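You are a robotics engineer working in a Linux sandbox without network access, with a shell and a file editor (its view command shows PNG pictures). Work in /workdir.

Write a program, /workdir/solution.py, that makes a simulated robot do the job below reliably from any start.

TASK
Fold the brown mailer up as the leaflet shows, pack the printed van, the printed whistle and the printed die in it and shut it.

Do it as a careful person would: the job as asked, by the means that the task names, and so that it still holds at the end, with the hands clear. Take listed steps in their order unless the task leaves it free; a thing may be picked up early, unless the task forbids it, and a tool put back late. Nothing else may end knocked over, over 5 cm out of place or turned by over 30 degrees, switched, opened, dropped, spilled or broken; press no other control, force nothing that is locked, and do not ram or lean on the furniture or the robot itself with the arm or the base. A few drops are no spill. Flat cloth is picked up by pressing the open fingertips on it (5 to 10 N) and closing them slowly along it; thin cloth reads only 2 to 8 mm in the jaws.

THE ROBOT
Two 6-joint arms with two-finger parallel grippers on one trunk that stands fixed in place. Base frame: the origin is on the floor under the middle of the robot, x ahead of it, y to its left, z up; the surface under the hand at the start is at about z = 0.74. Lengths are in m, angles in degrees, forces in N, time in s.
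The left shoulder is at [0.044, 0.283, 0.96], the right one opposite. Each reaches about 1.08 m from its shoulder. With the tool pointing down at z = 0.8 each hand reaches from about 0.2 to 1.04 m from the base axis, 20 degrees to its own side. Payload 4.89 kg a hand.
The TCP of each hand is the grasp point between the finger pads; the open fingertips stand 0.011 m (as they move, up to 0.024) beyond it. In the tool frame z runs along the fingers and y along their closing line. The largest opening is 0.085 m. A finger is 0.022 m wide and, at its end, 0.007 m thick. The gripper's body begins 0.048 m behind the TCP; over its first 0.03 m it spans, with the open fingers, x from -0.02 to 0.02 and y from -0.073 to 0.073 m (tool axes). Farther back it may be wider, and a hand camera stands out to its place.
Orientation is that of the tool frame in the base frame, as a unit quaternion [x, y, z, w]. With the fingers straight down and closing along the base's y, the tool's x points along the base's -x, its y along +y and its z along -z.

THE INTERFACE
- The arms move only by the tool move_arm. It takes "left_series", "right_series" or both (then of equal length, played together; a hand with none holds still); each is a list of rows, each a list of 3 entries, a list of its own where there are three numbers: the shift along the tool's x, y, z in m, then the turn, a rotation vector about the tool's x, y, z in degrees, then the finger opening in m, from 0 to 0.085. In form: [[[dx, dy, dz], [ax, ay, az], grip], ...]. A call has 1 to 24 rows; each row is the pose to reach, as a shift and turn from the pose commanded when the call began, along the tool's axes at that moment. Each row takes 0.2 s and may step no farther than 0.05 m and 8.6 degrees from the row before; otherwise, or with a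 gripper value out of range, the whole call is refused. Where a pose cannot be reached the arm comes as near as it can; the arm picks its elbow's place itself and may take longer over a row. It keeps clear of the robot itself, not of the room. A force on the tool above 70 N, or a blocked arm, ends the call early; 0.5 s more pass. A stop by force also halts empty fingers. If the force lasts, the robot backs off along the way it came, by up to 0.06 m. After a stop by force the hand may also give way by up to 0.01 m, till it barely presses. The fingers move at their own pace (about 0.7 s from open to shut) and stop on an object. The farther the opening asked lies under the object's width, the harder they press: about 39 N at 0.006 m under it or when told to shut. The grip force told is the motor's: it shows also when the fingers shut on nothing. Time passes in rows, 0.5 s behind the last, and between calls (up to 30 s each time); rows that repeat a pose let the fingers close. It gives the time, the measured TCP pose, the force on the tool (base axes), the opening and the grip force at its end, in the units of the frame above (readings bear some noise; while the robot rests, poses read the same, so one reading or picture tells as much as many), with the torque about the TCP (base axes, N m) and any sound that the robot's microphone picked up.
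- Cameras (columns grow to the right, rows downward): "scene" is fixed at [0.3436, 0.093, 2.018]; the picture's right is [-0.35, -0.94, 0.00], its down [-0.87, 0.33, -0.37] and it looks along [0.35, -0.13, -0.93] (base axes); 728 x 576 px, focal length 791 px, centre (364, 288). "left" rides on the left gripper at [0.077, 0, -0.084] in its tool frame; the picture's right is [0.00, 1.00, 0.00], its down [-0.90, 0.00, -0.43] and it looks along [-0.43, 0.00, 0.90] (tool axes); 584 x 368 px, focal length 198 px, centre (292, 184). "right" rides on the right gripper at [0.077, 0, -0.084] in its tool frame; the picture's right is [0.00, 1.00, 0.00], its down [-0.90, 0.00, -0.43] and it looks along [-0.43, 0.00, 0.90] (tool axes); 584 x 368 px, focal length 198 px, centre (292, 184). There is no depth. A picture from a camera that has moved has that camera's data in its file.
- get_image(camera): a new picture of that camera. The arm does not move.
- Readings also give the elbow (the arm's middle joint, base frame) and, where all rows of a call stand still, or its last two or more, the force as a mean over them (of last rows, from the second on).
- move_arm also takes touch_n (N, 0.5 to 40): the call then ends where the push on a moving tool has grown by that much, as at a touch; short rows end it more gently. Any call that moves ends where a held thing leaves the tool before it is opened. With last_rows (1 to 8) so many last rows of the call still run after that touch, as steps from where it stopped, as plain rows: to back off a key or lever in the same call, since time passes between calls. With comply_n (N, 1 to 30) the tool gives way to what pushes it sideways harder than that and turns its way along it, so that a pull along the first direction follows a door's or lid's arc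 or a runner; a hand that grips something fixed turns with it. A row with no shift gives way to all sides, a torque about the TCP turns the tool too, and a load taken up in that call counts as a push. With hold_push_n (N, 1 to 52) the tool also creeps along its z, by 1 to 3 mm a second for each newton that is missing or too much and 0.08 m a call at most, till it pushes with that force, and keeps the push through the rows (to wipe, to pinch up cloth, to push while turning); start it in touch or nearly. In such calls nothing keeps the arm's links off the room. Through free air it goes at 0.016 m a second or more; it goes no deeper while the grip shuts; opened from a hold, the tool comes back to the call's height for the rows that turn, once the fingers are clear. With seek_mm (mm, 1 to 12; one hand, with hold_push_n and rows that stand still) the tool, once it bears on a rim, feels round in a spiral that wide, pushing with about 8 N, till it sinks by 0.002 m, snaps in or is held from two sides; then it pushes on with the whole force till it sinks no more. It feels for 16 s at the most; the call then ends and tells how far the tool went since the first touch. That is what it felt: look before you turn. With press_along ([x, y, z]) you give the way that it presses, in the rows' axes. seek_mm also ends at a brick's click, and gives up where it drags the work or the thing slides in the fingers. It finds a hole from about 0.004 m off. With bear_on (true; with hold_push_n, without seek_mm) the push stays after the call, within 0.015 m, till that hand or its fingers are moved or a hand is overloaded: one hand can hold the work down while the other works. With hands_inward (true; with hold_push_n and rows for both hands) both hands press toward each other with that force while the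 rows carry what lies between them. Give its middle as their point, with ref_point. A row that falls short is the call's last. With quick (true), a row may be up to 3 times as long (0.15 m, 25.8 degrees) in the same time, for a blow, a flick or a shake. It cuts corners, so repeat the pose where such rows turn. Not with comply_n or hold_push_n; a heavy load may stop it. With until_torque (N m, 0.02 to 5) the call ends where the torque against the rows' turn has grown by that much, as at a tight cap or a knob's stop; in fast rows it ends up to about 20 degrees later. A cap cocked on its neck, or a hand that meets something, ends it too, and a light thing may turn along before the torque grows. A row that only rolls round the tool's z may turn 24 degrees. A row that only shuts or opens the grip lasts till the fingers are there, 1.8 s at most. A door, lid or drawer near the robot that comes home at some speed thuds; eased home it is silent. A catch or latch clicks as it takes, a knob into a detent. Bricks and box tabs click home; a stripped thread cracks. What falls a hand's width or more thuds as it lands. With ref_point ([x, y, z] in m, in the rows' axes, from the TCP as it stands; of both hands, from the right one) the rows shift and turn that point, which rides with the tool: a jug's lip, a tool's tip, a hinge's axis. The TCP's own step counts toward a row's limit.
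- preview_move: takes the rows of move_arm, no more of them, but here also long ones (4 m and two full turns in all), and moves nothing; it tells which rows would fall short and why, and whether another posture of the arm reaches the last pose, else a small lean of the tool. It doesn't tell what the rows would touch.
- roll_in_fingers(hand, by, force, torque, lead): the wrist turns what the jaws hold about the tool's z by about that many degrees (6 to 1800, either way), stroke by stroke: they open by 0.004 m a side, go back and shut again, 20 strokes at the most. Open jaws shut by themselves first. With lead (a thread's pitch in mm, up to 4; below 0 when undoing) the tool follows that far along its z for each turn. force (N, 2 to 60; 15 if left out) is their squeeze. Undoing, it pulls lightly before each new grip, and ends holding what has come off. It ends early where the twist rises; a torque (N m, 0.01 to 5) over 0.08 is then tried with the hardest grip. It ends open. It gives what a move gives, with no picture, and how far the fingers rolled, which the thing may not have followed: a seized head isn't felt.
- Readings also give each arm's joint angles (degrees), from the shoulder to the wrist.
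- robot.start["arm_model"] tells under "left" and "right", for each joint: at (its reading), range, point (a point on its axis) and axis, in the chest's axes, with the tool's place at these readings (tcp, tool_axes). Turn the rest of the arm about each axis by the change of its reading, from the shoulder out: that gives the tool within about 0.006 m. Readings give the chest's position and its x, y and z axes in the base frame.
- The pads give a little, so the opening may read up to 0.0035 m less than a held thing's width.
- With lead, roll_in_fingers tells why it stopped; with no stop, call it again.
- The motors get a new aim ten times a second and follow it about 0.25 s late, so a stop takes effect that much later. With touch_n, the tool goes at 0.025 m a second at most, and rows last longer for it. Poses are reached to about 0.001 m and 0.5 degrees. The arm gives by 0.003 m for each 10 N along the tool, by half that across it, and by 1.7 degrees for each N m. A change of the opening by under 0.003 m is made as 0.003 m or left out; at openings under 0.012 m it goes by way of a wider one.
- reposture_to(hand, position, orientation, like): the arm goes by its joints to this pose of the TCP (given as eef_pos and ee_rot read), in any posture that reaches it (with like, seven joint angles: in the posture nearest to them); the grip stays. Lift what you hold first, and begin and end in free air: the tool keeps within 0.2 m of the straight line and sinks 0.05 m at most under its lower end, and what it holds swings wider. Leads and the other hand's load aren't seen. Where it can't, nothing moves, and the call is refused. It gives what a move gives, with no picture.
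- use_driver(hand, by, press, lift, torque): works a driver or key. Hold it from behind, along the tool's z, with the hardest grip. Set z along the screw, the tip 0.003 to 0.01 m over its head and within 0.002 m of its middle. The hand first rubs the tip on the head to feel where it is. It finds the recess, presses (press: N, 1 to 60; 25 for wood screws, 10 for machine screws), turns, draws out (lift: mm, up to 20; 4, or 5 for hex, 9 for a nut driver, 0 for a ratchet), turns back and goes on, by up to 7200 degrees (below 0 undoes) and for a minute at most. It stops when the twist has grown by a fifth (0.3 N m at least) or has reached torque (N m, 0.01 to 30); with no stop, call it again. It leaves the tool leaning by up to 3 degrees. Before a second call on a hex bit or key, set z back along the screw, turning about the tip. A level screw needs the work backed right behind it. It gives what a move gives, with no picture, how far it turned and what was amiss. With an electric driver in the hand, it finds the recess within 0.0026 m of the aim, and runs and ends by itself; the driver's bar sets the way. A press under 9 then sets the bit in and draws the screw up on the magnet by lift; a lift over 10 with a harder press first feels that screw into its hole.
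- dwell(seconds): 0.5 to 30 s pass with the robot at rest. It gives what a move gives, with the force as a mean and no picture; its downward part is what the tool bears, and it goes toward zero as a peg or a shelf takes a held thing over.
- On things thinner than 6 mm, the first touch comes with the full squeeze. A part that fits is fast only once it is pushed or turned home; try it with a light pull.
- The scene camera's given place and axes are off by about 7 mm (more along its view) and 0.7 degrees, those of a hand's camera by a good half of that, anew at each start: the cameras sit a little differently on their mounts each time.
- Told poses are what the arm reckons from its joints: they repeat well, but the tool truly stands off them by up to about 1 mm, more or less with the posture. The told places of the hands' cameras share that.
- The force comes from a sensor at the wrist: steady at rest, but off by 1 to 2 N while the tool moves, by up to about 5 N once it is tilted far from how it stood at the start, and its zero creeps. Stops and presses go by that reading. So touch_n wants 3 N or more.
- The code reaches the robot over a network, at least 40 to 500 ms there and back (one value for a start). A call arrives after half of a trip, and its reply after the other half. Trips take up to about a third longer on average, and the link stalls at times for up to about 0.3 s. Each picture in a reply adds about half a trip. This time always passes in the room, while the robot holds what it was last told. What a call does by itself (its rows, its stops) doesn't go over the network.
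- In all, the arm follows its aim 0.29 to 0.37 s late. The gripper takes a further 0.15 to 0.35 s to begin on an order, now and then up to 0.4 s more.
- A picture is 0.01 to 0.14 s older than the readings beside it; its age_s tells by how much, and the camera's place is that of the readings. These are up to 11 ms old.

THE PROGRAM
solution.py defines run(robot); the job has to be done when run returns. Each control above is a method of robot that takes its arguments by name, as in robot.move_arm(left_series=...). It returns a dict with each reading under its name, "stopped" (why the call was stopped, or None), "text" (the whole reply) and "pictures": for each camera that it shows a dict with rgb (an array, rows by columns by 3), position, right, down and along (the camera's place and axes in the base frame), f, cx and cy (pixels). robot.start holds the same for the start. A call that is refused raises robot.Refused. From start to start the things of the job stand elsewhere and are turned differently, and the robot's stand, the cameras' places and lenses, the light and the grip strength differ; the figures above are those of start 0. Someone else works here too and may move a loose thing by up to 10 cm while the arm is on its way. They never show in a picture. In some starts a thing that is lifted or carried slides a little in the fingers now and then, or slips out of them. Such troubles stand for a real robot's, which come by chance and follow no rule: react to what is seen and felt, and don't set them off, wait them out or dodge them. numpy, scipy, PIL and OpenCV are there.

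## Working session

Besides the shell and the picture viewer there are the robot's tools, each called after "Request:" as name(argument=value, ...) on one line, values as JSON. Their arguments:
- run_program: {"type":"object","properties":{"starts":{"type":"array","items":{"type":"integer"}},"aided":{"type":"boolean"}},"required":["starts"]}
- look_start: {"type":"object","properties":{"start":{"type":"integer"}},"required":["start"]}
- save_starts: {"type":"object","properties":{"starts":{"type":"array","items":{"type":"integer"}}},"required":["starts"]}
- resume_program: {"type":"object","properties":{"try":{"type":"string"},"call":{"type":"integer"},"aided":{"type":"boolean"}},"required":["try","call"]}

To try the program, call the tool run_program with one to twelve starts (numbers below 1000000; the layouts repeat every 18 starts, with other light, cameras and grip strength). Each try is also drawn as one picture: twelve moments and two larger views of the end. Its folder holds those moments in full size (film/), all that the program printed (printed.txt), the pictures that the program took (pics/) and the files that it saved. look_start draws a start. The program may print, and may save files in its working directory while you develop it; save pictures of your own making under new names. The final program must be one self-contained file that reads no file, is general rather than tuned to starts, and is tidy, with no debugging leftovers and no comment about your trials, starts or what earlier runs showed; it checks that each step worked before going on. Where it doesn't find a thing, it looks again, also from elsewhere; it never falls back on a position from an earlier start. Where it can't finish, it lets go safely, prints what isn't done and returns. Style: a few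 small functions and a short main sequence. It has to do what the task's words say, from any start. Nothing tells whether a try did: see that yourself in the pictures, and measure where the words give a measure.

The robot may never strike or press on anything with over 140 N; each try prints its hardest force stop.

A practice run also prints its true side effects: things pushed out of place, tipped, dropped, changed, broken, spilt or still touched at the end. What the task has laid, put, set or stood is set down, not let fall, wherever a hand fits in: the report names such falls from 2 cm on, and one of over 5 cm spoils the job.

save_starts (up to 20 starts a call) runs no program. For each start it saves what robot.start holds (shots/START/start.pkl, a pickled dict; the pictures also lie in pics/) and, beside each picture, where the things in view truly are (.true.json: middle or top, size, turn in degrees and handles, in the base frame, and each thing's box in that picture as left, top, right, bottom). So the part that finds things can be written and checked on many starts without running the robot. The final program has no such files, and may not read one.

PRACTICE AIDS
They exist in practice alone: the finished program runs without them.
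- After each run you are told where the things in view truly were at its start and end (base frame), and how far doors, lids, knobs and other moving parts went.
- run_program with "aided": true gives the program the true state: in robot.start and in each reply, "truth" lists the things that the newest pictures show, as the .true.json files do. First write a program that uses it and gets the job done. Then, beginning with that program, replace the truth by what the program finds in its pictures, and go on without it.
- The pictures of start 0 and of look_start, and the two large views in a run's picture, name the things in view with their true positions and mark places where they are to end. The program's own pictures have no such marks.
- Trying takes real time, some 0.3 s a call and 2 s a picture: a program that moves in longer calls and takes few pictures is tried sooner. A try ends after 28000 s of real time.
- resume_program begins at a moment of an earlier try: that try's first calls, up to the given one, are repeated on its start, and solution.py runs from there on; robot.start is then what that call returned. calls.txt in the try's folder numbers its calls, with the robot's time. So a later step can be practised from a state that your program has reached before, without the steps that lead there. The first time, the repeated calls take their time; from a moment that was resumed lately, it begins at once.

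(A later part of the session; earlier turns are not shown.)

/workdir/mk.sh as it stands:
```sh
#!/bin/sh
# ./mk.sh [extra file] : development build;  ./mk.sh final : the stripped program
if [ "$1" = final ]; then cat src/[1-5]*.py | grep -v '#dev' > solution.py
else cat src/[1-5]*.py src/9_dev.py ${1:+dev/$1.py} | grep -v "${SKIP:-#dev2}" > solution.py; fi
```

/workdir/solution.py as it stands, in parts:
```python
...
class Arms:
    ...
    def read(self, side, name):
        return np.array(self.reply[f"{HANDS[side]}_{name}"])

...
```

Request:
run_program(starts=[1008,1021,1022,1023,1024,1025])

```text
start 1008: the program ran to its end; ended at 889 s after 430 calls; force stops 0; side effects: none; picture: runs/062_start1008/film.png
truly, at the start (base frame, m): brown mailer middle [0.727, 0.006, 0.741], turned -66.0 degrees; printed van middle [0.736, -0.26, 0.75], turned 167.0 degrees; brown mailer inside top [0.73, 0.007, 0.743], turned -66.0 degrees; printed whistle middle [0.915, -0.212, 0.748], turned -3.0 degrees; printed die middle [1.008, 0.144, 0.75], turned -16.0 degrees; brown mailer left inner wall middle [0.656, 0.167, 0.741], turned to -0.0 degrees (shut 90.0, open 0.0); brown mailer left front ear middle [0.613, 0.068, 0.741], turned to -0.0 degrees (shut 90.0, open 0.0); brown mailer left wall top middle [0.668, 0.138, 0.741], turned to -0.0 degrees (shut 90.0, open 0.0); brown mailer left outer wall middle [0.681, 0.109, 0.741], turned to -0.0 degrees (shut 90.0, open 0.0); brown mailer left back ear middle [0.758, 0.131, 0.741], turned to 0.0 degrees (shut 90.0, open 0.0); brown mailer front wall middle [0.653, -0.027, 0.741], turned to 0.0 degrees (shut 90.0, open 0.0); nozzle middle [0.775, 0.335, 0.761], turned -90.0 degrees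; nozzle holder middle [0.771, 0.335, 0.749], turned -90.0 degrees; brown mailer right front ear middle [0.695, -0.12, 0.741], turned to -0.0 degrees (shut 90.0, open 0.0); brown mailer back wall middle [0.8, 0.038, 0.741], turned to -0.0 degrees (shut 90.0, open 0.0); brown mailer left lid wing middle [0.835, 0.155, 0.741], turned to 0.0 degrees (shut 90.0, open 0.0)
truly, at the end (base frame, m): brown mailer left wall top middle [0.653, 0.058, 0.799], turned to 93.7 degrees (shut 90.0, open 0.0); brown mailer right wall top middle [0.658, -0.103, 0.799], turned to 92.5 degrees (shut 90.0, open 0.0); brown mailer left outer wall middle [0.653, 0.061, 0.771], turned to 89.5 degrees (shut 90.0, open 0.0); brown mailer right outer wall middle [0.658, -0.106, 0.771], turned to 89.5 degrees (shut 90.0, open 0.0); brown mailer left lid wing middle [0.655, 0.049, 0.777], turned to 92.0 degrees (shut 90.0, open 0.0); brown mailer left inner wall middle [0.654, 0.054, 0.771], turned to 85.6 degrees (shut 90.0, open 0.0); brown mailer right lid wing middle [0.659, -0.094, 0.777], turned to 91.4 degrees (shut 90.0, open 0.0); brown mailer right inner wall middle [0.658, -0.099, 0.771], turned to 86.8 degrees (shut 90.0, open 0.0); brown mailer lid middle [0.656, -0.023, 0.798], turned to 91.3 degrees (shut 90.0, open 0.0); brown mailer front wall middle [0.604, -0.024, 0.77], turned to 89.5 degrees (shut 90.0, open 0.0); brown mailer tuck flap middle [0.607, -0.024, 0.77], turned to 88.3 degrees (shut 90.0, open 0.0); brown mailer back wall middle [0.707, -0.021, 0.771], turned to 90.8 degrees (shut 90.0, open 0.0); nozzle middle [0.775, 0.335, 0.761], turned -90.0 degrees; nozzle holder middle [0.771, 0.335, 0.749], turned -90.0 degrees; silicone sock middle [0.715, 0.47, 0.757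], turned 0.0 degrees
truly, parts that move: brown mailer left inner wall turns from 90 (shut) to 0 (open) degrees: -0 at the start, -0.1 to 108.2 on the way, 85.6 at the end; brown mailer left front ear turns from 90 (shut) to 0 (open) degrees: -0 at the start, -72.8 to 166.5 on the way, 89.4 at the end; brown mailer left wall top turns from 90 (shut) to 0 (open) degrees: -0 at the start, -0 to 97.4 on the way, 93.7 at the end; brown mailer left outer wall turns from 90 (shut) to 0 (open) degrees: -0 at the start, -0 to 90.5 on the way, 89.5 at the end; brown mailer left back ear turns from 90 (shut) to 0 (open) degrees: 0 at the start, -40.1 to 164 on the way, 89.4 at the end; brown mailer front wall turns from 90 (shut) to 0 (open) degrees: 0 at the start, 0 to 159.7 on the way, 89.5 at the end; brown mailer right front ear turns from 90 (shut) to 0 (open) degrees: -0 at the start, -72.8 to 166.8 on the way, 89.4 at the end; brown mailer back wall turns from 90 (shut) to 0 (open) degrees: -0 at the start, -0 to 162 on the way, 90.8 at the end

start 1021: the program ran to its end; ended at 981 s after 416 calls; force stops 0; side effects: none; picture: runs/062_start1021/film.png
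truly, at the start (base frame, m): brown mailer middle [0.742, -0.099, 0.741], turned -97.0 degrees; printed van middle [1.032, -0.306, 0.75], turned 6.0 degrees; brown mailer inside top [0.746, -0.1, 0.743], turned -97.0 degrees; printed whistle middle [0.873, -0.373, 0.748], turned -109.0 degrees; printed die middle [0.911, 0.064, 0.75], turned 99.0 degrees; brown mailer left front ear middle [0.676, 0.012, 0.741], turned to -0.0 degrees (shut 90.0, open 0.0); brown mailer left inner wall middle [0.763, 0.076, 0.741], turned to -0.0 degrees (shut 90.0, open 0.0); brown mailer right inner wall middle [0.721, -0.274, 0.741], turned to -0.0 degrees (shut 90.0, open 0.0); nozzle middle [0.775, 0.335, 0.761], turned -90.0 degrees; brown mailer left wall top middle [0.759, 0.045, 0.741], turned to -0.0 degrees (shut 90.0, open 0.0); brown mailer right wall top middle [0.725, -0.243, 0.741], turned to -0.0 degrees (shut 90.0, open 0.0); brown mailer right front ear middle [0.651, -0.191, 0.741], turned to -0.0 degrees (shut 90.0, open 0.0); nozzle holder middle [0.771, 0.335, 0.749], turned -90.0 degrees; brown mailer left outer wall middle [0.756, 0.013, 0.741], turned to -0.0 degrees (shut 90.0, open 0.0); brown mailer right outer wall middle [0.729, -0.211, 0.741], turned to -0.0 degrees (shut 90.0, open 0.0); brown mailer front wall middle [0.663, -0.089, 0.741], turned to 0.0 degrees (shut 90.0, open 0.0)
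truly, at the end (base frame, m): brown mailer middle [0.664, -0.028, 0.741], turned -88.0 degrees; brown mailer left wall top middle [0.661, 0.052, 0.799], turned to 93.7 degrees (shut 90.0, open 0.0); brown mailer right wall top middle [0.666, -0.108, 0.799], turned to 92.3 degrees (shut 90.0, open 0.0); brown mailer left outer wall middle [0.661, 0.056, 0.771], turned to 89.5 degrees (shut 90.0, open 0.0); brown mailer right outer wall middle [0.666, -0.111, 0.771], turned to 89.5 degrees (shut 90.0, open 0.0); brown mailer left lid wing middle [0.662, 0.043, 0.777], turned to 92.8 degrees (shut 90.0, open 0.0); brown mailer right lid wing middle [0.667, -0.099, 0.777], turned to 92.5 degrees (shut 90.0, open 0.0); brown mailer left inner wall middle [0.661, 0.048, 0.771], turned to 85.6 degrees (shut 90.0, open 0.0); brown mailer right inner wall middle [0.666, -0.104, 0.771], turned to 87.0 degrees (shut 90.0, open 0.0); brown mailer lid middle [0.664, -0.028, 0.798], turned to 91.0 degrees (shut 90.0, open 0.0); brown mailer front wall middle [0.612, -0.03, 0.77], turned to 89.5 degrees (shut 90.0, open 0.0); brown mailer tuck flap middle [0.615, -0.03, 0.771], turned to 88.5 degrees (shut 90.0, open 0.0); brown mailer back wall middle [0.715, -0.026, 0.771], turned to 90.9 degrees (shut 90.0, open 0.0); nozzle middle [0.775, 0.335, 0.761], turned -90.0 degrees; nozzle holder middle [0.771, 0.335, 0.749], turned -90.0 degrees; silicone sock middle [0.715, 0.47, 0.757], turned 0.0 degrees
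truly, parts that move: brown mailer left front ear turns from 90 (shut) to 0 (open) degrees: -0 at the start, -71.1 to 165.8 on the way, 89.4 at the end; brown mailer left inner wall turns from 90 (shut) to 0 (open) degrees: -0 at the start, -0.2 to 106.6 on the way, 85.6 at the end; brown mailer right inner wall turns from 90 (shut) to 0 (open) degrees: -0 at the start, -0 to 107.9 on the way, 87 at the end; brown mailer left wall top turns from 90 (shut) to 0 (open) degrees: -0 at the start, -0.1 to 98.1 on the way, 93.7 at the end; brown mailer right wall top turns from 90 (shut) to 0 (open) degrees: -0 at the start, -0 to 95.5 on the way, 92.3 at the end; brown mailer right front ear turns from 90 (shut) to 0 (open) degrees: -0 at the start, -71.1 to 166 on the way, 89.4 at the end; brown mailer left outer wall turns from 90 (shut) to 0 (open) degrees: -0 at the start, -0.1 to 90.5 on the way, 89.5 at the end; brown mailer right outer wall turns from 90 (shut) to 0 (open) degrees: -0 at the start, -0 to 90.7 on the way, 89.5 at the end

start 1022: the program ran to its end; ended at 859 s after 428 calls; force stops 0; side effects: none; picture: runs/062_start1022/film.png
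truly, at the start (base frame, m): brown mailer middle [0.722, -0.06, 0.741], turned -96.0 degrees; printed van middle [0.879, -0.351, 0.75], turned 83.0 degrees; brown mailer inside top [0.726, -0.06, 0.743], turned -96.0 degrees; printed whistle middle [0.798, -0.273, 0.748], turned 116.0 degrees; printed die middle [0.868, 0.106, 0.75], turned -35.0 degrees; brown mailer left front ear middle [0.654, 0.05, 0.741], turned to -0.0 degrees (shut 90.0, open 0.0); brown mailer left inner wall middle [0.74, 0.115, 0.741], turned to -0.0 degrees (shut 90.0, open 0.0); brown mailer left wall top middle [0.737, 0.084, 0.741], turned to -0.0 degrees (shut 90.0, open 0.0); brown mailer left outer wall middle [0.734, 0.052, 0.741], turned to -0.0 degrees (shut 90.0, open 0.0); brown mailer front wall middle [0.643, -0.052, 0.741], turned to 0.0 degrees (shut 90.0, open 0.0); brown mailer right inner wall middle [0.705, -0.236, 0.741], turned to -0.0 degrees (shut 90.0, open 0.0); brown mailer right wall top middle [0.708, -0.204, 0.741], turned to -0.0 degrees (shut 90.0, open 0.0); brown mailer left back ear middle [0.811, 0.034, 0.741], turned to 0.0 degrees (shut 90.0, open 0.0); brown mailer right front ear middle [0.633, -0.154, 0.741], turned to -0.0 degrees (shut 90.0, open 0.0); brown mailer right outer wall middle [0.711, -0.172, 0.741], turned to -0.0 degrees (shut 90.0, open 0.0); nozzle middle [0.775, 0.385, 0.761], turned -90.0 degrees
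truly, at the end (base frame, m): brown mailer left wall top middle [0.653, 0.056, 0.799], turned to 93.8 degrees (shut 90.0, open 0.0); brown mailer right wall top middle [0.657, -0.105, 0.799], turned to 93.2 degrees (shut 90.0, open 0.0); brown mailer left outer wall middle [0.653, 0.059, 0.771], turned to 89.5 degrees (shut 90.0, open 0.0); brown mailer right outer wall middle [0.657, -0.108, 0.771], turned to 89.5 degrees (shut 90.0, open 0.0); brown mailer left lid wing middle [0.654, 0.047, 0.777], turned to 91.7 degrees (shut 90.0, open 0.0); brown mailer right lid wing middle [0.658, -0.096, 0.777], turned to 91.6 degrees (shut 90.0, open 0.0); brown mailer left inner wall middle [0.653, 0.052, 0.771], turned to 85.5 degrees (shut 90.0, open 0.0); brown mailer right inner wall middle [0.657, -0.101, 0.771], turned to 86.1 degrees (shut 90.0, open 0.0); brown mailer lid middle [0.656, -0.024, 0.798], turned to 91.0 degrees (shut 90.0, open 0.0); brown mailer tuck flap middle [0.606, -0.026, 0.771], turned to 88.6 degrees (shut 90.0, open 0.0); brown mailer front wall middle [0.603, -0.026, 0.77], turned to 89.5 degrees (shut 90.0, open 0.0); brown mailer back wall middle [0.706, -0.023, 0.771], turned to 90.5 degrees (shut 90.0, open 0.0); nozzle middle [0.775, 0.385, 0.761], turned -90.0 degrees; nozzle holder middle [0.771, 0.385, 0.749], turned -90.0 degrees; silicone sock middle [0.715, 0.52, 0.757], turned 0.0 degrees
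truly, parts that move: brown mailer left front ear turns from 90 (shut) to 0 (open) degrees: -0 at the start, -72.1 to 166.5 on the way, 89.4 at the end; brown mailer left inner wall turns from 90 (shut) to 0 (open) degrees: -0 at the start, -0 to 107.5 on the way, 85.5 at the end; brown mailer left wall top turns from 90 (shut) to 0 (open) degrees: -0 at the start, -0 to 95.7 on the way, 93.8 at the end; brown mailer left outer wall turns from 90 (shut) to 0 (open) degrees: -0 at the start, -0.1 to 90.4 on the way, 89.5 at the end; brown mailer front wall turns from 90 (shut) to 0 (open) degrees: 0 at the start, 0 to 159.6 on the way, 89.5 at the end; brown mailer right inner wall turns from 90 (shut) to 0 (open) degrees: -0 at the start, -0 to 110 on the way, 86.1 at the end; brown mailer right wall top turns from 90 (shut) to 0 (open) degrees: -0 at the start, -0 to 95 on the way, 93.2 at the end; brown mailer left back ear turns from 90 (shut) to 0 (open) degrees: 0 at the start, -39.9 to 163.7 on the way, 89.4 at the end

start 1023: the program ran to its end; ended at 941 s after 460 calls; force stops 0; side effects: none; picture: runs/062_start1023/film.png
truly, at the start (base frame, m): brown mailer middle [0.701, -0.101, 0.741], turned -71.0 degrees; printed van middle [0.963, -0.295, 0.75], turned 50.0 degrees; brown mailer inside top [0.705, -0.1, 0.743], turned -71.0 degrees; printed whistle middle [0.914, -0.214, 0.748], turned 137.0 degrees; printed die middle [0.938, 0.136, 0.75], turned 73.0 degrees; brown mailer left inner wall middle [0.643, 0.065, 0.741], turned to -0.0 degrees (shut 90.0, open 0.0); brown mailer left wall top middle [0.653, 0.035, 0.741], turned to -0.0 degrees (shut 90.0, open 0.0); brown mailer left front ear middle [0.592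, -0.031, 0.741], turned to -0.0 degrees (shut 90.0, open 0.0); brown mailer right inner wall middle [0.759, -0.268, 0.741], turned to -0.0 degrees (shut 90.0, open 0.0); brown mailer right front ear middle [0.66, -0.224, 0.741], turned to -0.0 degrees (shut 90.0, open 0.0); brown mailer left outer wall middle [0.664, 0.005, 0.741], turned to -0.0 degrees (shut 90.0, open 0.0); brown mailer right wall top middle [0.749, -0.238, 0.741], turned to -0.0 degrees (shut 90.0, open 0.0); brown mailer right outer wall middle [0.738, -0.207, 0.741], turned to -0.0 degrees (shut 90.0, open 0.0); brown mailer left back ear middle [0.742, 0.022, 0.741], turned to 0.0 degrees (shut 90.0, open 0.0); brown mailer front wall middle [0.625, -0.128, 0.741], turned to 0.0 degrees (shut 90.0, open 0.0); brown mailer right back ear middle [0.809, -0.172, 0.741], turned to 0.0 degrees (shut 90.0, open 0.0)
truly, at the end (base frame, m): brown mailer middle [0.654, -0.022, 0.741], turned -90.0 degrees; brown mailer right wall top middle [0.654, -0.102, 0.799], turned to 92.7 degrees (shut 90.0, open 0.0); brown mailer left wall top middle [0.654, 0.058, 0.799], turned to 93.3 degrees (shut 90.0, open 0.0); brown mailer right outer wall middle [0.654, -0.106, 0.771], turned to 89.5 degrees (shut 90.0, open 0.0); brown mailer left outer wall middle [0.654, 0.061, 0.771], turned to 89.5 degrees (shut 90.0, open 0.0); brown mailer right lid wing middle [0.655, -0.094, 0.777], turned to 91.5 degrees (shut 90.0, open 0.0); brown mailer left lid wing middle [0.655, 0.049, 0.777], turned to 92.0 degrees (shut 90.0, open 0.0); brown mailer right inner wall middle [0.654, -0.099, 0.771], turned to 86.6 degrees (shut 90.0, open 0.0); brown mailer left inner wall middle [0.654, 0.054, 0.771], turned to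 86.0 degrees (shut 90.0, open 0.0); brown mailer lid middle [0.655, -0.022, 0.798], turned to 90.8 degrees (shut 90.0, open 0.0); brown mailer tuck flap middle [0.605, -0.022, 0.772], turned to 88.8 degrees (shut 90.0, open 0.0); brown mailer front wall middle [0.602, -0.022, 0.77], turned to 89.5 degrees (shut 90.0, open 0.0); brown mailer back wall middle [0.705, -0.022, 0.771], turned to 90.6 degrees (shut 90.0, open 0.0); nozzle middle [0.775, 0.335, 0.761], turned -90.0 degrees; nozzle holder middle [0.771, 0.335, 0.749], turned -90.0 degrees; silicone sock middle [0.715, 0.47, 0.757], turned 0.0 degrees
truly, parts that move: brown mailer left inner wall turns from 90 (shut) to 0 (open) degrees: -0 at the start, -0.1 to 108.5 on the way, 86 at the end; brown mailer left wall top turns from 90 (shut) to 0 (open) degrees: -0 at the start, -0 to 97.5 on the way, 93.3 at the end; brown mailer left front ear turns from 90 (shut) to 0 (open) degrees: -0 at the start, -72.3 to 166.8 on the way, 89.4 at the end; brown mailer right inner wall turns from 90 (shut) to 0 (open) degrees: -0 at the start, -0 to 113.3 on the way, 86.6 at the end; brown mailer right front ear turns from 90 (shut) to 0 (open) degrees: -0 at the start, -72.3 to 168.1 on the way, 89.4 at the end; brown mailer left outer wall turns from 90 (shut) to 0 (open) degrees: -0 at the start, -0.1 to 90.4 on the way, 89.5 at the end; brown mailer right wall top turns from 90 (shut) to 0 (open) degrees: -0 at the start, -0 to 95.1 on the way, 92.7 at the end; brown mailer right outer wall turns from 90 (shut) to 0 (open) degrees: -0 at the start, -0 to 90.9 on the way, 89.5 at the end

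start 1024: the program ran to its end; ended at 1136 s after 500 calls; force stops 0; side effects: none; picture: runs/062_start1024/film.png
truly, at the start (base frame, m): brown mailer middle [0.807, -0.053, 0.741], turned 50.0 degrees; printed van middle [0.7, -0.286, 0.75], turned 84.0 degrees; brown mailer inside top [0.804, -0.051, 0.743], turned 50.0 degrees; printed whistle middle [0.865, -0.274, 0.748], turned 62.0 degrees; printed die middle [0.89, 0.268, 0.75], turned -121.0 degrees; brown mailer left inner wall middle [0.695, -0.189, 0.741], turned to -0.0 degrees (shut 90.0, open 0.0); brown mailer left wall top middle [0.715, -0.165, 0.741], turned to -0.0 degrees (shut 90.0, open 0.0); brown mailer tuck flap middle [0.627, 0.096, 0.741], turned to -0.0 degrees (shut 90.0, open 0.0); brown mailer right lid wing middle [0.744, 0.12, 0.741], turned to 0.0 degrees (shut 90.0, open 0.0); brown mailer lid middle [0.685, 0.049, 0.741], turned to -0.0 degrees (shut 90.0, open 0.0); brown mailer left outer wall middle [0.736, -0.14, 0.741], turned to -0.0 degrees (shut 90.0, open 0.0); brown mailer left back ear middle [0.681, -0.082, 0.741], turned to 0.0 degrees (shut 90.0, open 0.0); brown mailer left lid wing middle [0.625, -0.023, 0.741], turned to 0.0 degrees (shut 90.0, open 0.0); nozzle middle [0.775, 0.385, 0.761], turned -90.0 degrees; brown mailer right back ear middle [0.812, 0.076, 0.741], turned to 0.0 degrees (shut 90.0, open 0.0); brown mailer left front ear middle [0.803, -0.183, 0.741], turned to -0.0 degrees (shut 90.0, open 0.0)
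truly, at the end (base frame, m): brown mailer left wall top middle [0.653, 0.062, 0.799], turned to 92.8 degrees (shut 90.0, open 0.0); brown mailer right wall top middle [0.656, -0.098, 0.799], turned to 92.8 degrees (shut 90.0, open 0.0); brown mailer left outer wall middle [0.653, 0.066, 0.771], turned to 89.5 degrees (shut 90.0, open 0.0); brown mailer right outer wall middle [0.656, -0.101, 0.771], turned to 89.5 degrees (shut 90.0, open 0.0); brown mailer left lid wing middle [0.654, 0.053, 0.776], turned to 92.7 degrees (shut 90.0, open 0.0); brown mailer right lid wing middle [0.657, -0.089, 0.776], turned to 92.6 degrees (shut 90.0, open 0.0); brown mailer left inner wall middle [0.653, 0.058, 0.771], turned to 86.5 degrees (shut 90.0, open 0.0); brown mailer right inner wall middle [0.656, -0.094, 0.771], turned to 86.5 degrees (shut 90.0, open 0.0); brown mailer lid middle [0.655, -0.018, 0.798], turned to 91.5 degrees (shut 90.0, open 0.0); brown mailer front wall middle [0.603, -0.019, 0.77], turned to 89.6 degrees (shut 90.0, open 0.0); brown mailer tuck flap middle [0.606, -0.019, 0.77], turned to 88.1 degrees (shut 90.0, open 0.0); brown mailer back wall middle [0.705, -0.017, 0.771], turned to 90.8 degrees (shut 90.0, open 0.0); nozzle middle [0.775, 0.385, 0.761], turned -90.0 degrees; nozzle holder middle [0.771, 0.385, 0.749], turned -90.0 degrees; silicone sock middle [0.715, 0.52, 0.757], turned 0.0 degrees
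truly, parts that move: brown mailer left inner wall turns from 90 (shut) to 0 (open) degrees: -0 at the start, -0 to 107.3 on the way, 86.5 at the end; brown mailer left wall top turns from 90 (shut) to 0 (open) degrees: -0 at the start, -0 to 94.9 on the way, 92.8 at the end; brown mailer tuck flap turns from 90 (shut) to 0 (open) degrees: -0 at the start, -0.9 to 118.2 on the way, 88.1 at the end; brown mailer right lid wing turns from 90 (shut) to 0 (open) degrees: 0 at the start, 0 to 172 on the way, 92.6 at the end; brown mailer lid turns from 90 (shut) to 0 (open) degrees: -0 at the start, -32.9 to 120.7 on the way, 91.5 at the end; brown mailer left outer wall turns from 90 (shut) to 0 (open) degrees: -0 at the start, -0.1 to 90.4 on the way, 89.5 at the end; brown mailer left back ear turns from 90 (shut) to 0 (open) degrees: 0 at the start, -40.6 to 163.6 on the way, 89.4 at the end; brown mailer left lid wing turns from 90 (shut) to 0 (open) degrees: 0 at the start, 0 to 172 on the way, 92.7 at the end

start 1025: the program ran to its end; ended at 853 s after 405 calls; force stops 0; side effects: none; picture: runs/062_start1025/film.png
truly, at the start (base frame, m): brown mailer middle [0.704, -0.051, 0.741], turned -103.0 degrees; printed van middle [0.83, -0.307, 0.75], turned -44.0 degrees; brown mailer inside top [0.707, -0.052, 0.743], turned -103.0 degrees; printed whistle middle [0.956, -0.384, 0.748], turned -173.0 degrees; printed die middle [0.954, 0.163, 0.75], turned 6.0 degrees; brown mailer right inner wall middle [0.665, -0.223, 0.741], turned to -0.0 degrees (shut 90.0, open 0.0); brown mailer right wall top middle [0.672, -0.192, 0.741], turned to -0.0 degrees (shut 90.0, open 0.0); brown mailer right outer wall middle [0.679, -0.161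, 0.741], turned to -0.0 degrees (shut 90.0, open 0.0); brown mailer left front ear middle [0.649, 0.066, 0.741], turned to -0.0 degrees (shut 90.0, open 0.0); brown mailer right front ear middle [0.604, -0.133, 0.741], turned to -0.0 degrees (shut 90.0, open 0.0); brown mailer right back ear middle [0.758, -0.168, 0.741], turned to 0.0 degrees (shut 90.0, open 0.0); brown mailer left inner wall middle [0.742, 0.121, 0.741], turned to -0.0 degrees (shut 90.0, open 0.0); brown mailer left wall top middle [0.735, 0.09, 0.741], turned to -0.0 degrees (shut 90.0, open 0.0); brown mailer front wall middle [0.625, -0.033, 0.741], turned to 0.0 degrees (shut 90.0, open 0.0); brown mailer left outer wall middle [0.728, 0.059, 0.741], turned to -0.0 degrees (shut 90.0, open 0.0); brown mailer right lid wing middle [0.839, -0.177, 0.741], turned to 0.0 degrees (shut 90.0, open 0.0)
truly, at the end (base frame, m): brown mailer left wall top middle [0.657, 0.056, 0.799], turned to 93.9 degrees (shut 90.0, open 0.0); brown mailer right wall top middle [0.654, -0.104, 0.799], turned to 90.5 degrees (shut 90.0, open 0.0); brown mailer left outer wall middle [0.657, 0.059, 0.771], turned to 89.5 degrees (shut 90.0, open 0.0); brown mailer right outer wall middle [0.654, -0.108, 0.771], turned to 89.5 degrees (shut 90.0, open 0.0); brown mailer left lid wing middle [0.658, 0.047, 0.777], turned to 92.2 degrees (shut 90.0, open 0.0); brown mailer right lid wing middle [0.656, -0.096, 0.777], turned to 91.4 degrees (shut 90.0, open 0.0); brown mailer left inner wall middle [0.657, 0.052, 0.771], turned to 85.4 degrees (shut 90.0, open 0.0); brown mailer right inner wall middle [0.654, -0.101, 0.771], turned to 88.8 degrees (shut 90.0, open 0.0); brown mailer lid middle [0.656, -0.024, 0.798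], turned to 91.4 degrees (shut 90.0, open 0.0); brown mailer front wall middle [0.604, -0.023, 0.77], turned to 89.6 degrees (shut 90.0, open 0.0); brown mailer tuck flap middle [0.607, -0.023, 0.771], turned to 88.2 degrees (shut 90.0, open 0.0); brown mailer back wall middle [0.707, -0.025, 0.771], turned to 90.6 degrees (shut 90.0, open 0.0); nozzle middle [0.775, 0.335, 0.761], turned -90.0 degrees; nozzle holder middle [0.771, 0.335, 0.749], turned -90.0 degrees; silicone sock middle [0.715, 0.47, 0.757], turned 0.0 degrees
truly, parts that move: brown mailer right inner wall turns from 90 (shut) to 0 (open) degrees: -0 at the start, -0 to 114.7 on the way, 88.8 at the end; brown mailer right wall top turns from 90 (shut) to 0 (open) degrees: -0 at the start, -0 to 92.5 on the way, 90.5 at the end; brown mailer right outer wall turns from 90 (shut) to 0 (open) degrees: -0 at the start, -0.1 to 90.6 on the way, 89.5 at the end; brown mailer left front ear turns from 90 (shut) to 0 (open) degrees: -0 at the start, -71.9 to 166.5 on the way, 89.4 at the end; brown mailer right front ear turns from 90 (shut) to 0 (open) degrees: -0 at the start, -71.9 to 165.7 on the way, 89.4 at the end; brown mailer right back ear turns from 90 (shut) to 0 (open) degrees: 0 at the start, -78.9 to 168.3 on the way, 89.4 at the end; brown mailer left inner wall turns from 90 (shut) to 0 (open) degrees: -0 at the start, -0.1 to 106.3 on the way, 85.4 at the end; brown mailer left wall top turns from 90 (shut) to 0 (open) degrees: -0 at the start, -0 to 96.9 on the way, 93.9 at the end
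```

```bash
cd /workdir; cat dev/sum.py | head -30; python dev/sum.py 62; for r in runs/062*; do echo $r; cat $r/printed.txt; grep "inside?" $r/log.txt | tail -3; done
```

```text
"""sum.py first_run [last]: the unusual lines of each run's log"""
import sys, glob, re
lo = int(sys.argv[1]); hi = int(sys.argv[2]) if len(sys.argv) > 2 else 9999
for d in sorted(glob.glob("/workdir/runs/*")):
    n = int(d.split("/")[-1].split("_")[0])
    if not lo <= n <= hi: continue
    try: L = open(d + "/log.txt").read().split("\n")
    except OSError: print(d.split("/")[-1], "no log:", open(d + "/printed.txt").read()[-300:]); continue
    steps = [l[3:] for l in L if l.startswith("== ")]; again = [s for k, s in enumerate(steps) if k and s == steps[k - 1]]
    fits = [eval(l.split("fits")[1].split("]")[0] + "]") for l in L if l.startswith("   fits")]
    print(d.split("/")[-1], "DONE" if "DONE" in L else "NOT DONE", "slides", sum(" slid r" in l for l in L), "parks", sum(l.startswith("park") for l in L), "grips", sum("gripped" in l for l in L),
          "rolls", sum(" rolled " in l for l in L), "clicks", sum("click" in l and "heard" in l for l in L), "again", again, "min fit", min([max(f) for f in fits] + [9]))
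    for l in L:
        if re.search("TROUBLE|FAILED|thud|crack", l): print("    ", l[:200])
    print("    ", [l for l in L if l.startswith("     true")][-1:][0][9:170] if any(l.startswith("     true") for l in L) else [l for l in L if "SEEN" in l][-1][:200], open(d + "/printed.txt").read()[-300:].strip())
062_start1008 DONE slides 3 parks 1 grips 4 rolls 4 clicks 2 again [] min fit 0.81
     [430] t=888.9 SEEN [ 22.9 656.4] 1.4 m=1.00 b=91 l=89 t=84 rbe=82 lbe=83 f=89 rfe=90 lfe=84 ro=90 ri=90 rt=91 lo=90 li=90 lt=89 rw=92 lw=92 
062_start1021 DONE slides 2 parks 1 grips 4 rolls 4 clicks 2 again [] min fit 0.76
     [416] t=979.3 SEEN [ 27.8 664.4] 2.1 m=1.00 b=90 l=89 t=87 rbe=93 lbe=85 f=90 rfe=95 lfe=89 ro=98 ri=90 rt=90 lo=92 li=90 lt=91 rw=92 lw=92 
062_start1022 DONE slides 2 parks 2 grips 4 rolls 4 clicks 2 again [] min fit 0.8
     [428] t=858.8 SEEN [ 23.9 655.7] 1.5 m=1.00 b=90 l=89 t=88 rbe=81 lbe=90 f=89 rfe=94 lfe=89 ro=98 ri=90 rt=90 lo=98 li=90 lt=90 rw=91 lw=92 
062_start1023 DONE slides 3 parks 2 grips 5 rolls 4 clicks 2 again [] min fit 0.79
     [460] t=939.8 SEEN [ 22.4 654.7] 0.2 m=1.00 b=91 l=88 t=85 rbe=85 lbe=80 f=88 rfe=87 lfe=81 ro=97 ri=90 rt=90 lo=90 li=90 lt=90 rw=91 lw=92 
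062_start1024 DONE slides 5 parks 1 grips 4 rolls 4 clicks 2 again [] min fit 0.75
     [500] t=1133.9 SEEN [ 17.9 654.9] 1.1 m=1.00 b=91 l=88 t=84 rbe=84 lbe=90 f=88 rfe=84 lfe=92 ro=98 ri=90 rt=89 lo=98 li=90 lt=90 rw=92 lw=92 
062_start1025 DONE slides 2 parks 0 grips 3 rolls 4 clicks 2 again [] min fit 0.79
     [405] t=852.5 SEEN [ 23.7 657.3] -1.0 m=1.00 b=91 l=87 t=87 rbe=90 lbe=84 f=88 rfe=88 lfe=85 ro=96 ri=90 rt=90 lo=92 li=90 lt=90 rw=92 lw=92 
runs/062_start1008
   inside? van [[23.0, 15.0], [24.0, 17.0], [20.0, 17.0]]
   inside? whistle [[-20.0, 15.0], [-21.0, 12.0], [-21.0, 15.0]]
   inside? die [[8.0, -28.0]]
runs/062_start1021
   inside? van [[22.0, 18.0], [24.0, 17.0], [21.0, 16.0]]
   inside? whistle [[-26.0, 14.0], [-27.0, 13.0], [-25.0, 15.0]]
   inside? die [[10.0, -29.0], [14.0, -15.0], [4.0, -17.0]]
runs/062_start1022
   inside? van [[23.0, 18.0], [24.0, 18.0], [21.0, 17.0]]
   inside? whistle [[-24.0, 12.0], [-26.0, 11.0], [-23.0, 12.0]]
   inside? die [[9.0, -30.0], [11.0, -16.0]]
runs/062_start1023
   inside? van [[21.0, 16.0], [24.0, 16.0], [21.0, 14.0]]
   inside? whistle [[-20.0, 10.0], [-20.0, 10.0], [-18.0, 11.0]]
   inside? die [[7.0, -27.0], [12.0, -16.0]]
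runs/062_start1024
   inside? van [[20.0, 16.0], [22.0, 17.0], [20.0, 16.0]]
   inside? whistle [[-21.0, 15.0], [-22.0, 14.0], [-20.0, 16.0]]
   inside? die [[8.0, -28.0]]
runs/062_start1025
   inside? van [[23.0, 19.0], [23.0, 18.0], [21.0, 18.0]]
   inside? whistle [[-22.0, 9.0], [-23.0, 9.0], [-22.0, 11.0]]
   inside? die [[8.0, -29.0], [12.0, -17.0]]
```

View /workdir/runs/062_start1024/film.png

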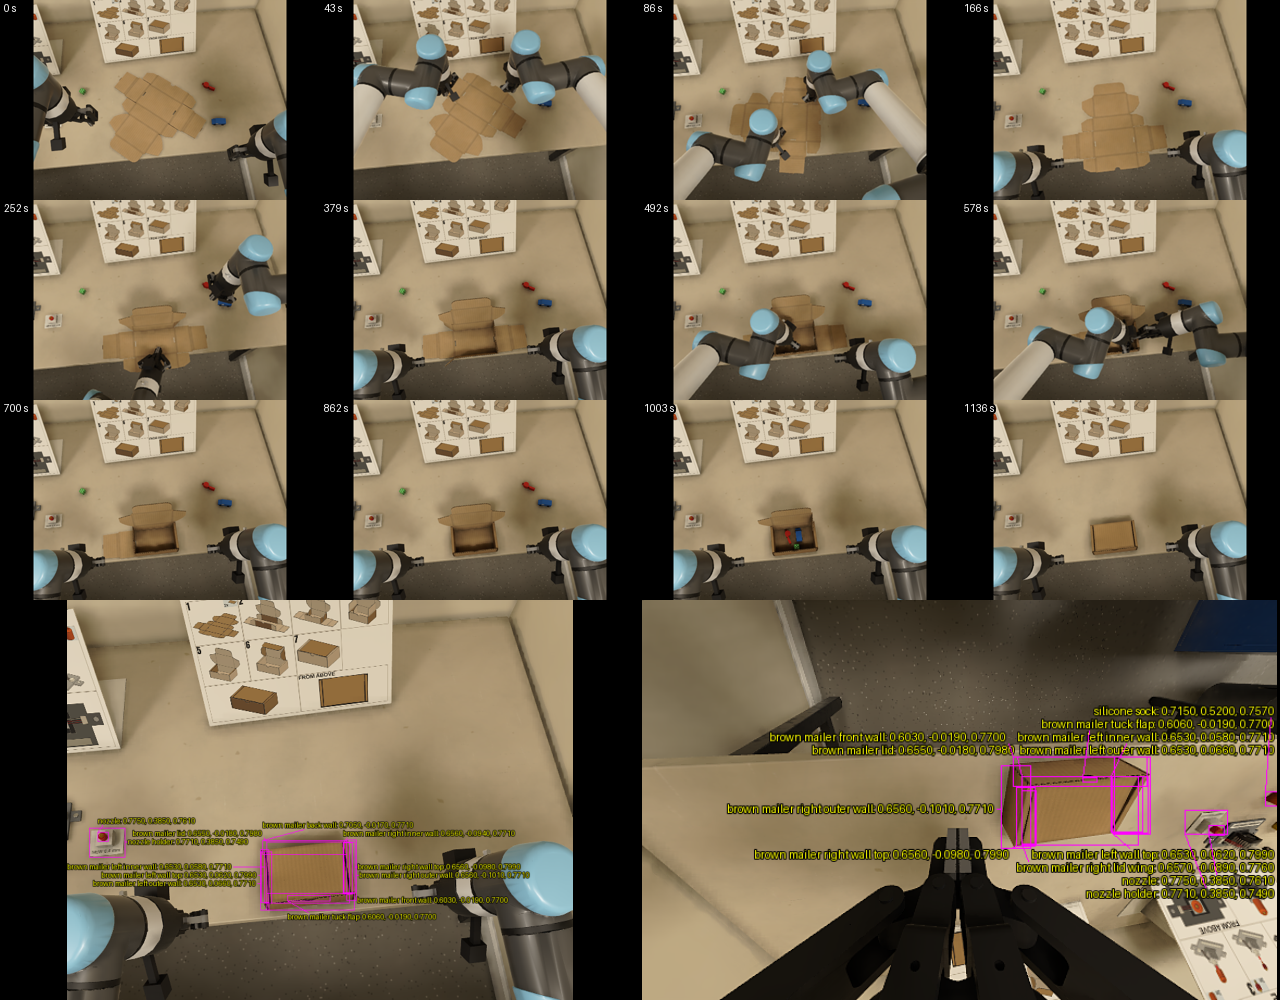

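```bash
cd /workdir; ls v | head -40; python - <<'E'
import cv2,glob
im=cv2.imread('start0/pics/000_scene.png'); print(im.shape)
E
ls -t v/*leaf* 2>/dev/null
```

```text
a.png
all0.png
all1.png
blank.png
e.png
leaf.png
w.png
(576, 728, 3)
v/leaf.png
```

View /workdir/v/leaf.png

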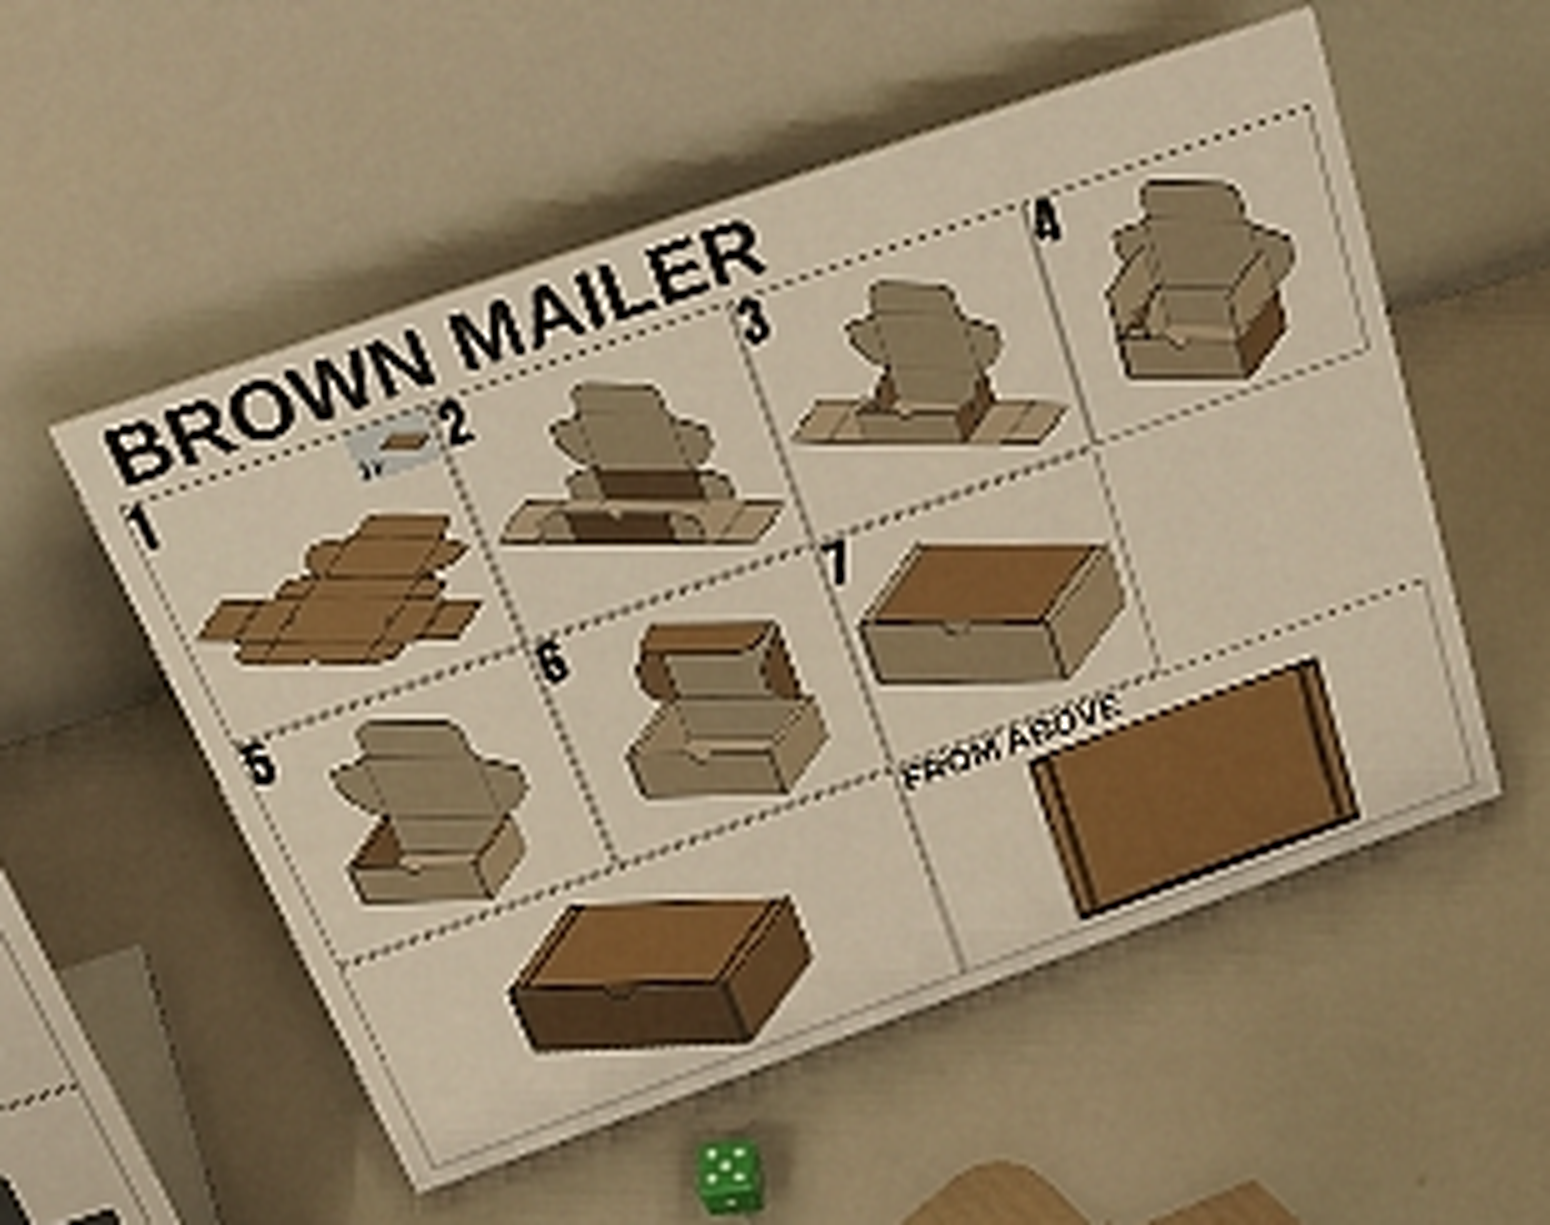

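```bash
cd /workdir; cp -r src /tmp/src_bak_062; ./mk.sh final; python -m pyflakes solution.py 2>&1 | head; wc solution.py; awk 'length>120{print FILENAME":"NR": "length}' solution.py; grep -nE "log\(|show\(|report\(|truth|\.last|open\(|#dev" solution.py; python - <<'E'
import ast,re
s=open('/workdir/solution.py').read(); t=ast.parse(s)
for n in ast.walk(t):
    if isinstance(n,(ast.FunctionDef,)):
        if len(re.findall(r"\b"+n.name+r"\b",s))<2: print("unused fn",n.name)
        names={x.id for x in ast.walk(n) if isinstance(x,ast.Name) and isinstance(x.ctx,ast.Load)}
        for a in n.args.args:
            if a.arg not in names and a.arg!='self': print("unused arg",n.name,a.arg)
        for x in ast.walk(n):
            if isinstance(x,ast.Name) and isinstance(x.ctx,ast.Store) and x.id not in names and x.id!='_': print("unused var",n.name,x.id)
        L=n.end_lineno-n.lineno+1
        if L>20: print("long",n.name,L)
E
```

```text
python3.13: No module named pyflakes
 1006  6290 48505 solution.py
solution.py:284: 123
solution.py:327: 123
solution.py:390: 124
solution.py:434: 127
solution.py:577: 121
solution.py:628: 131
solution.py:641: 123
solution.py:718: 126
solution.py:773: 122
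solution.py:775: 121
solution.py:805: 127
solution.py:810: 124
solution.py:834: 123
solution.py:909: 123
solution.py:991: 127
295:        self.logs = np.log(cv2.GaussianBlur(np.float32(picture["rgb"]), (0, 0), 0.7) + 8)
long fit_mailer 31
long pick 24
unused arg route_to _
long slide 21
unused fn run
long move 25
```

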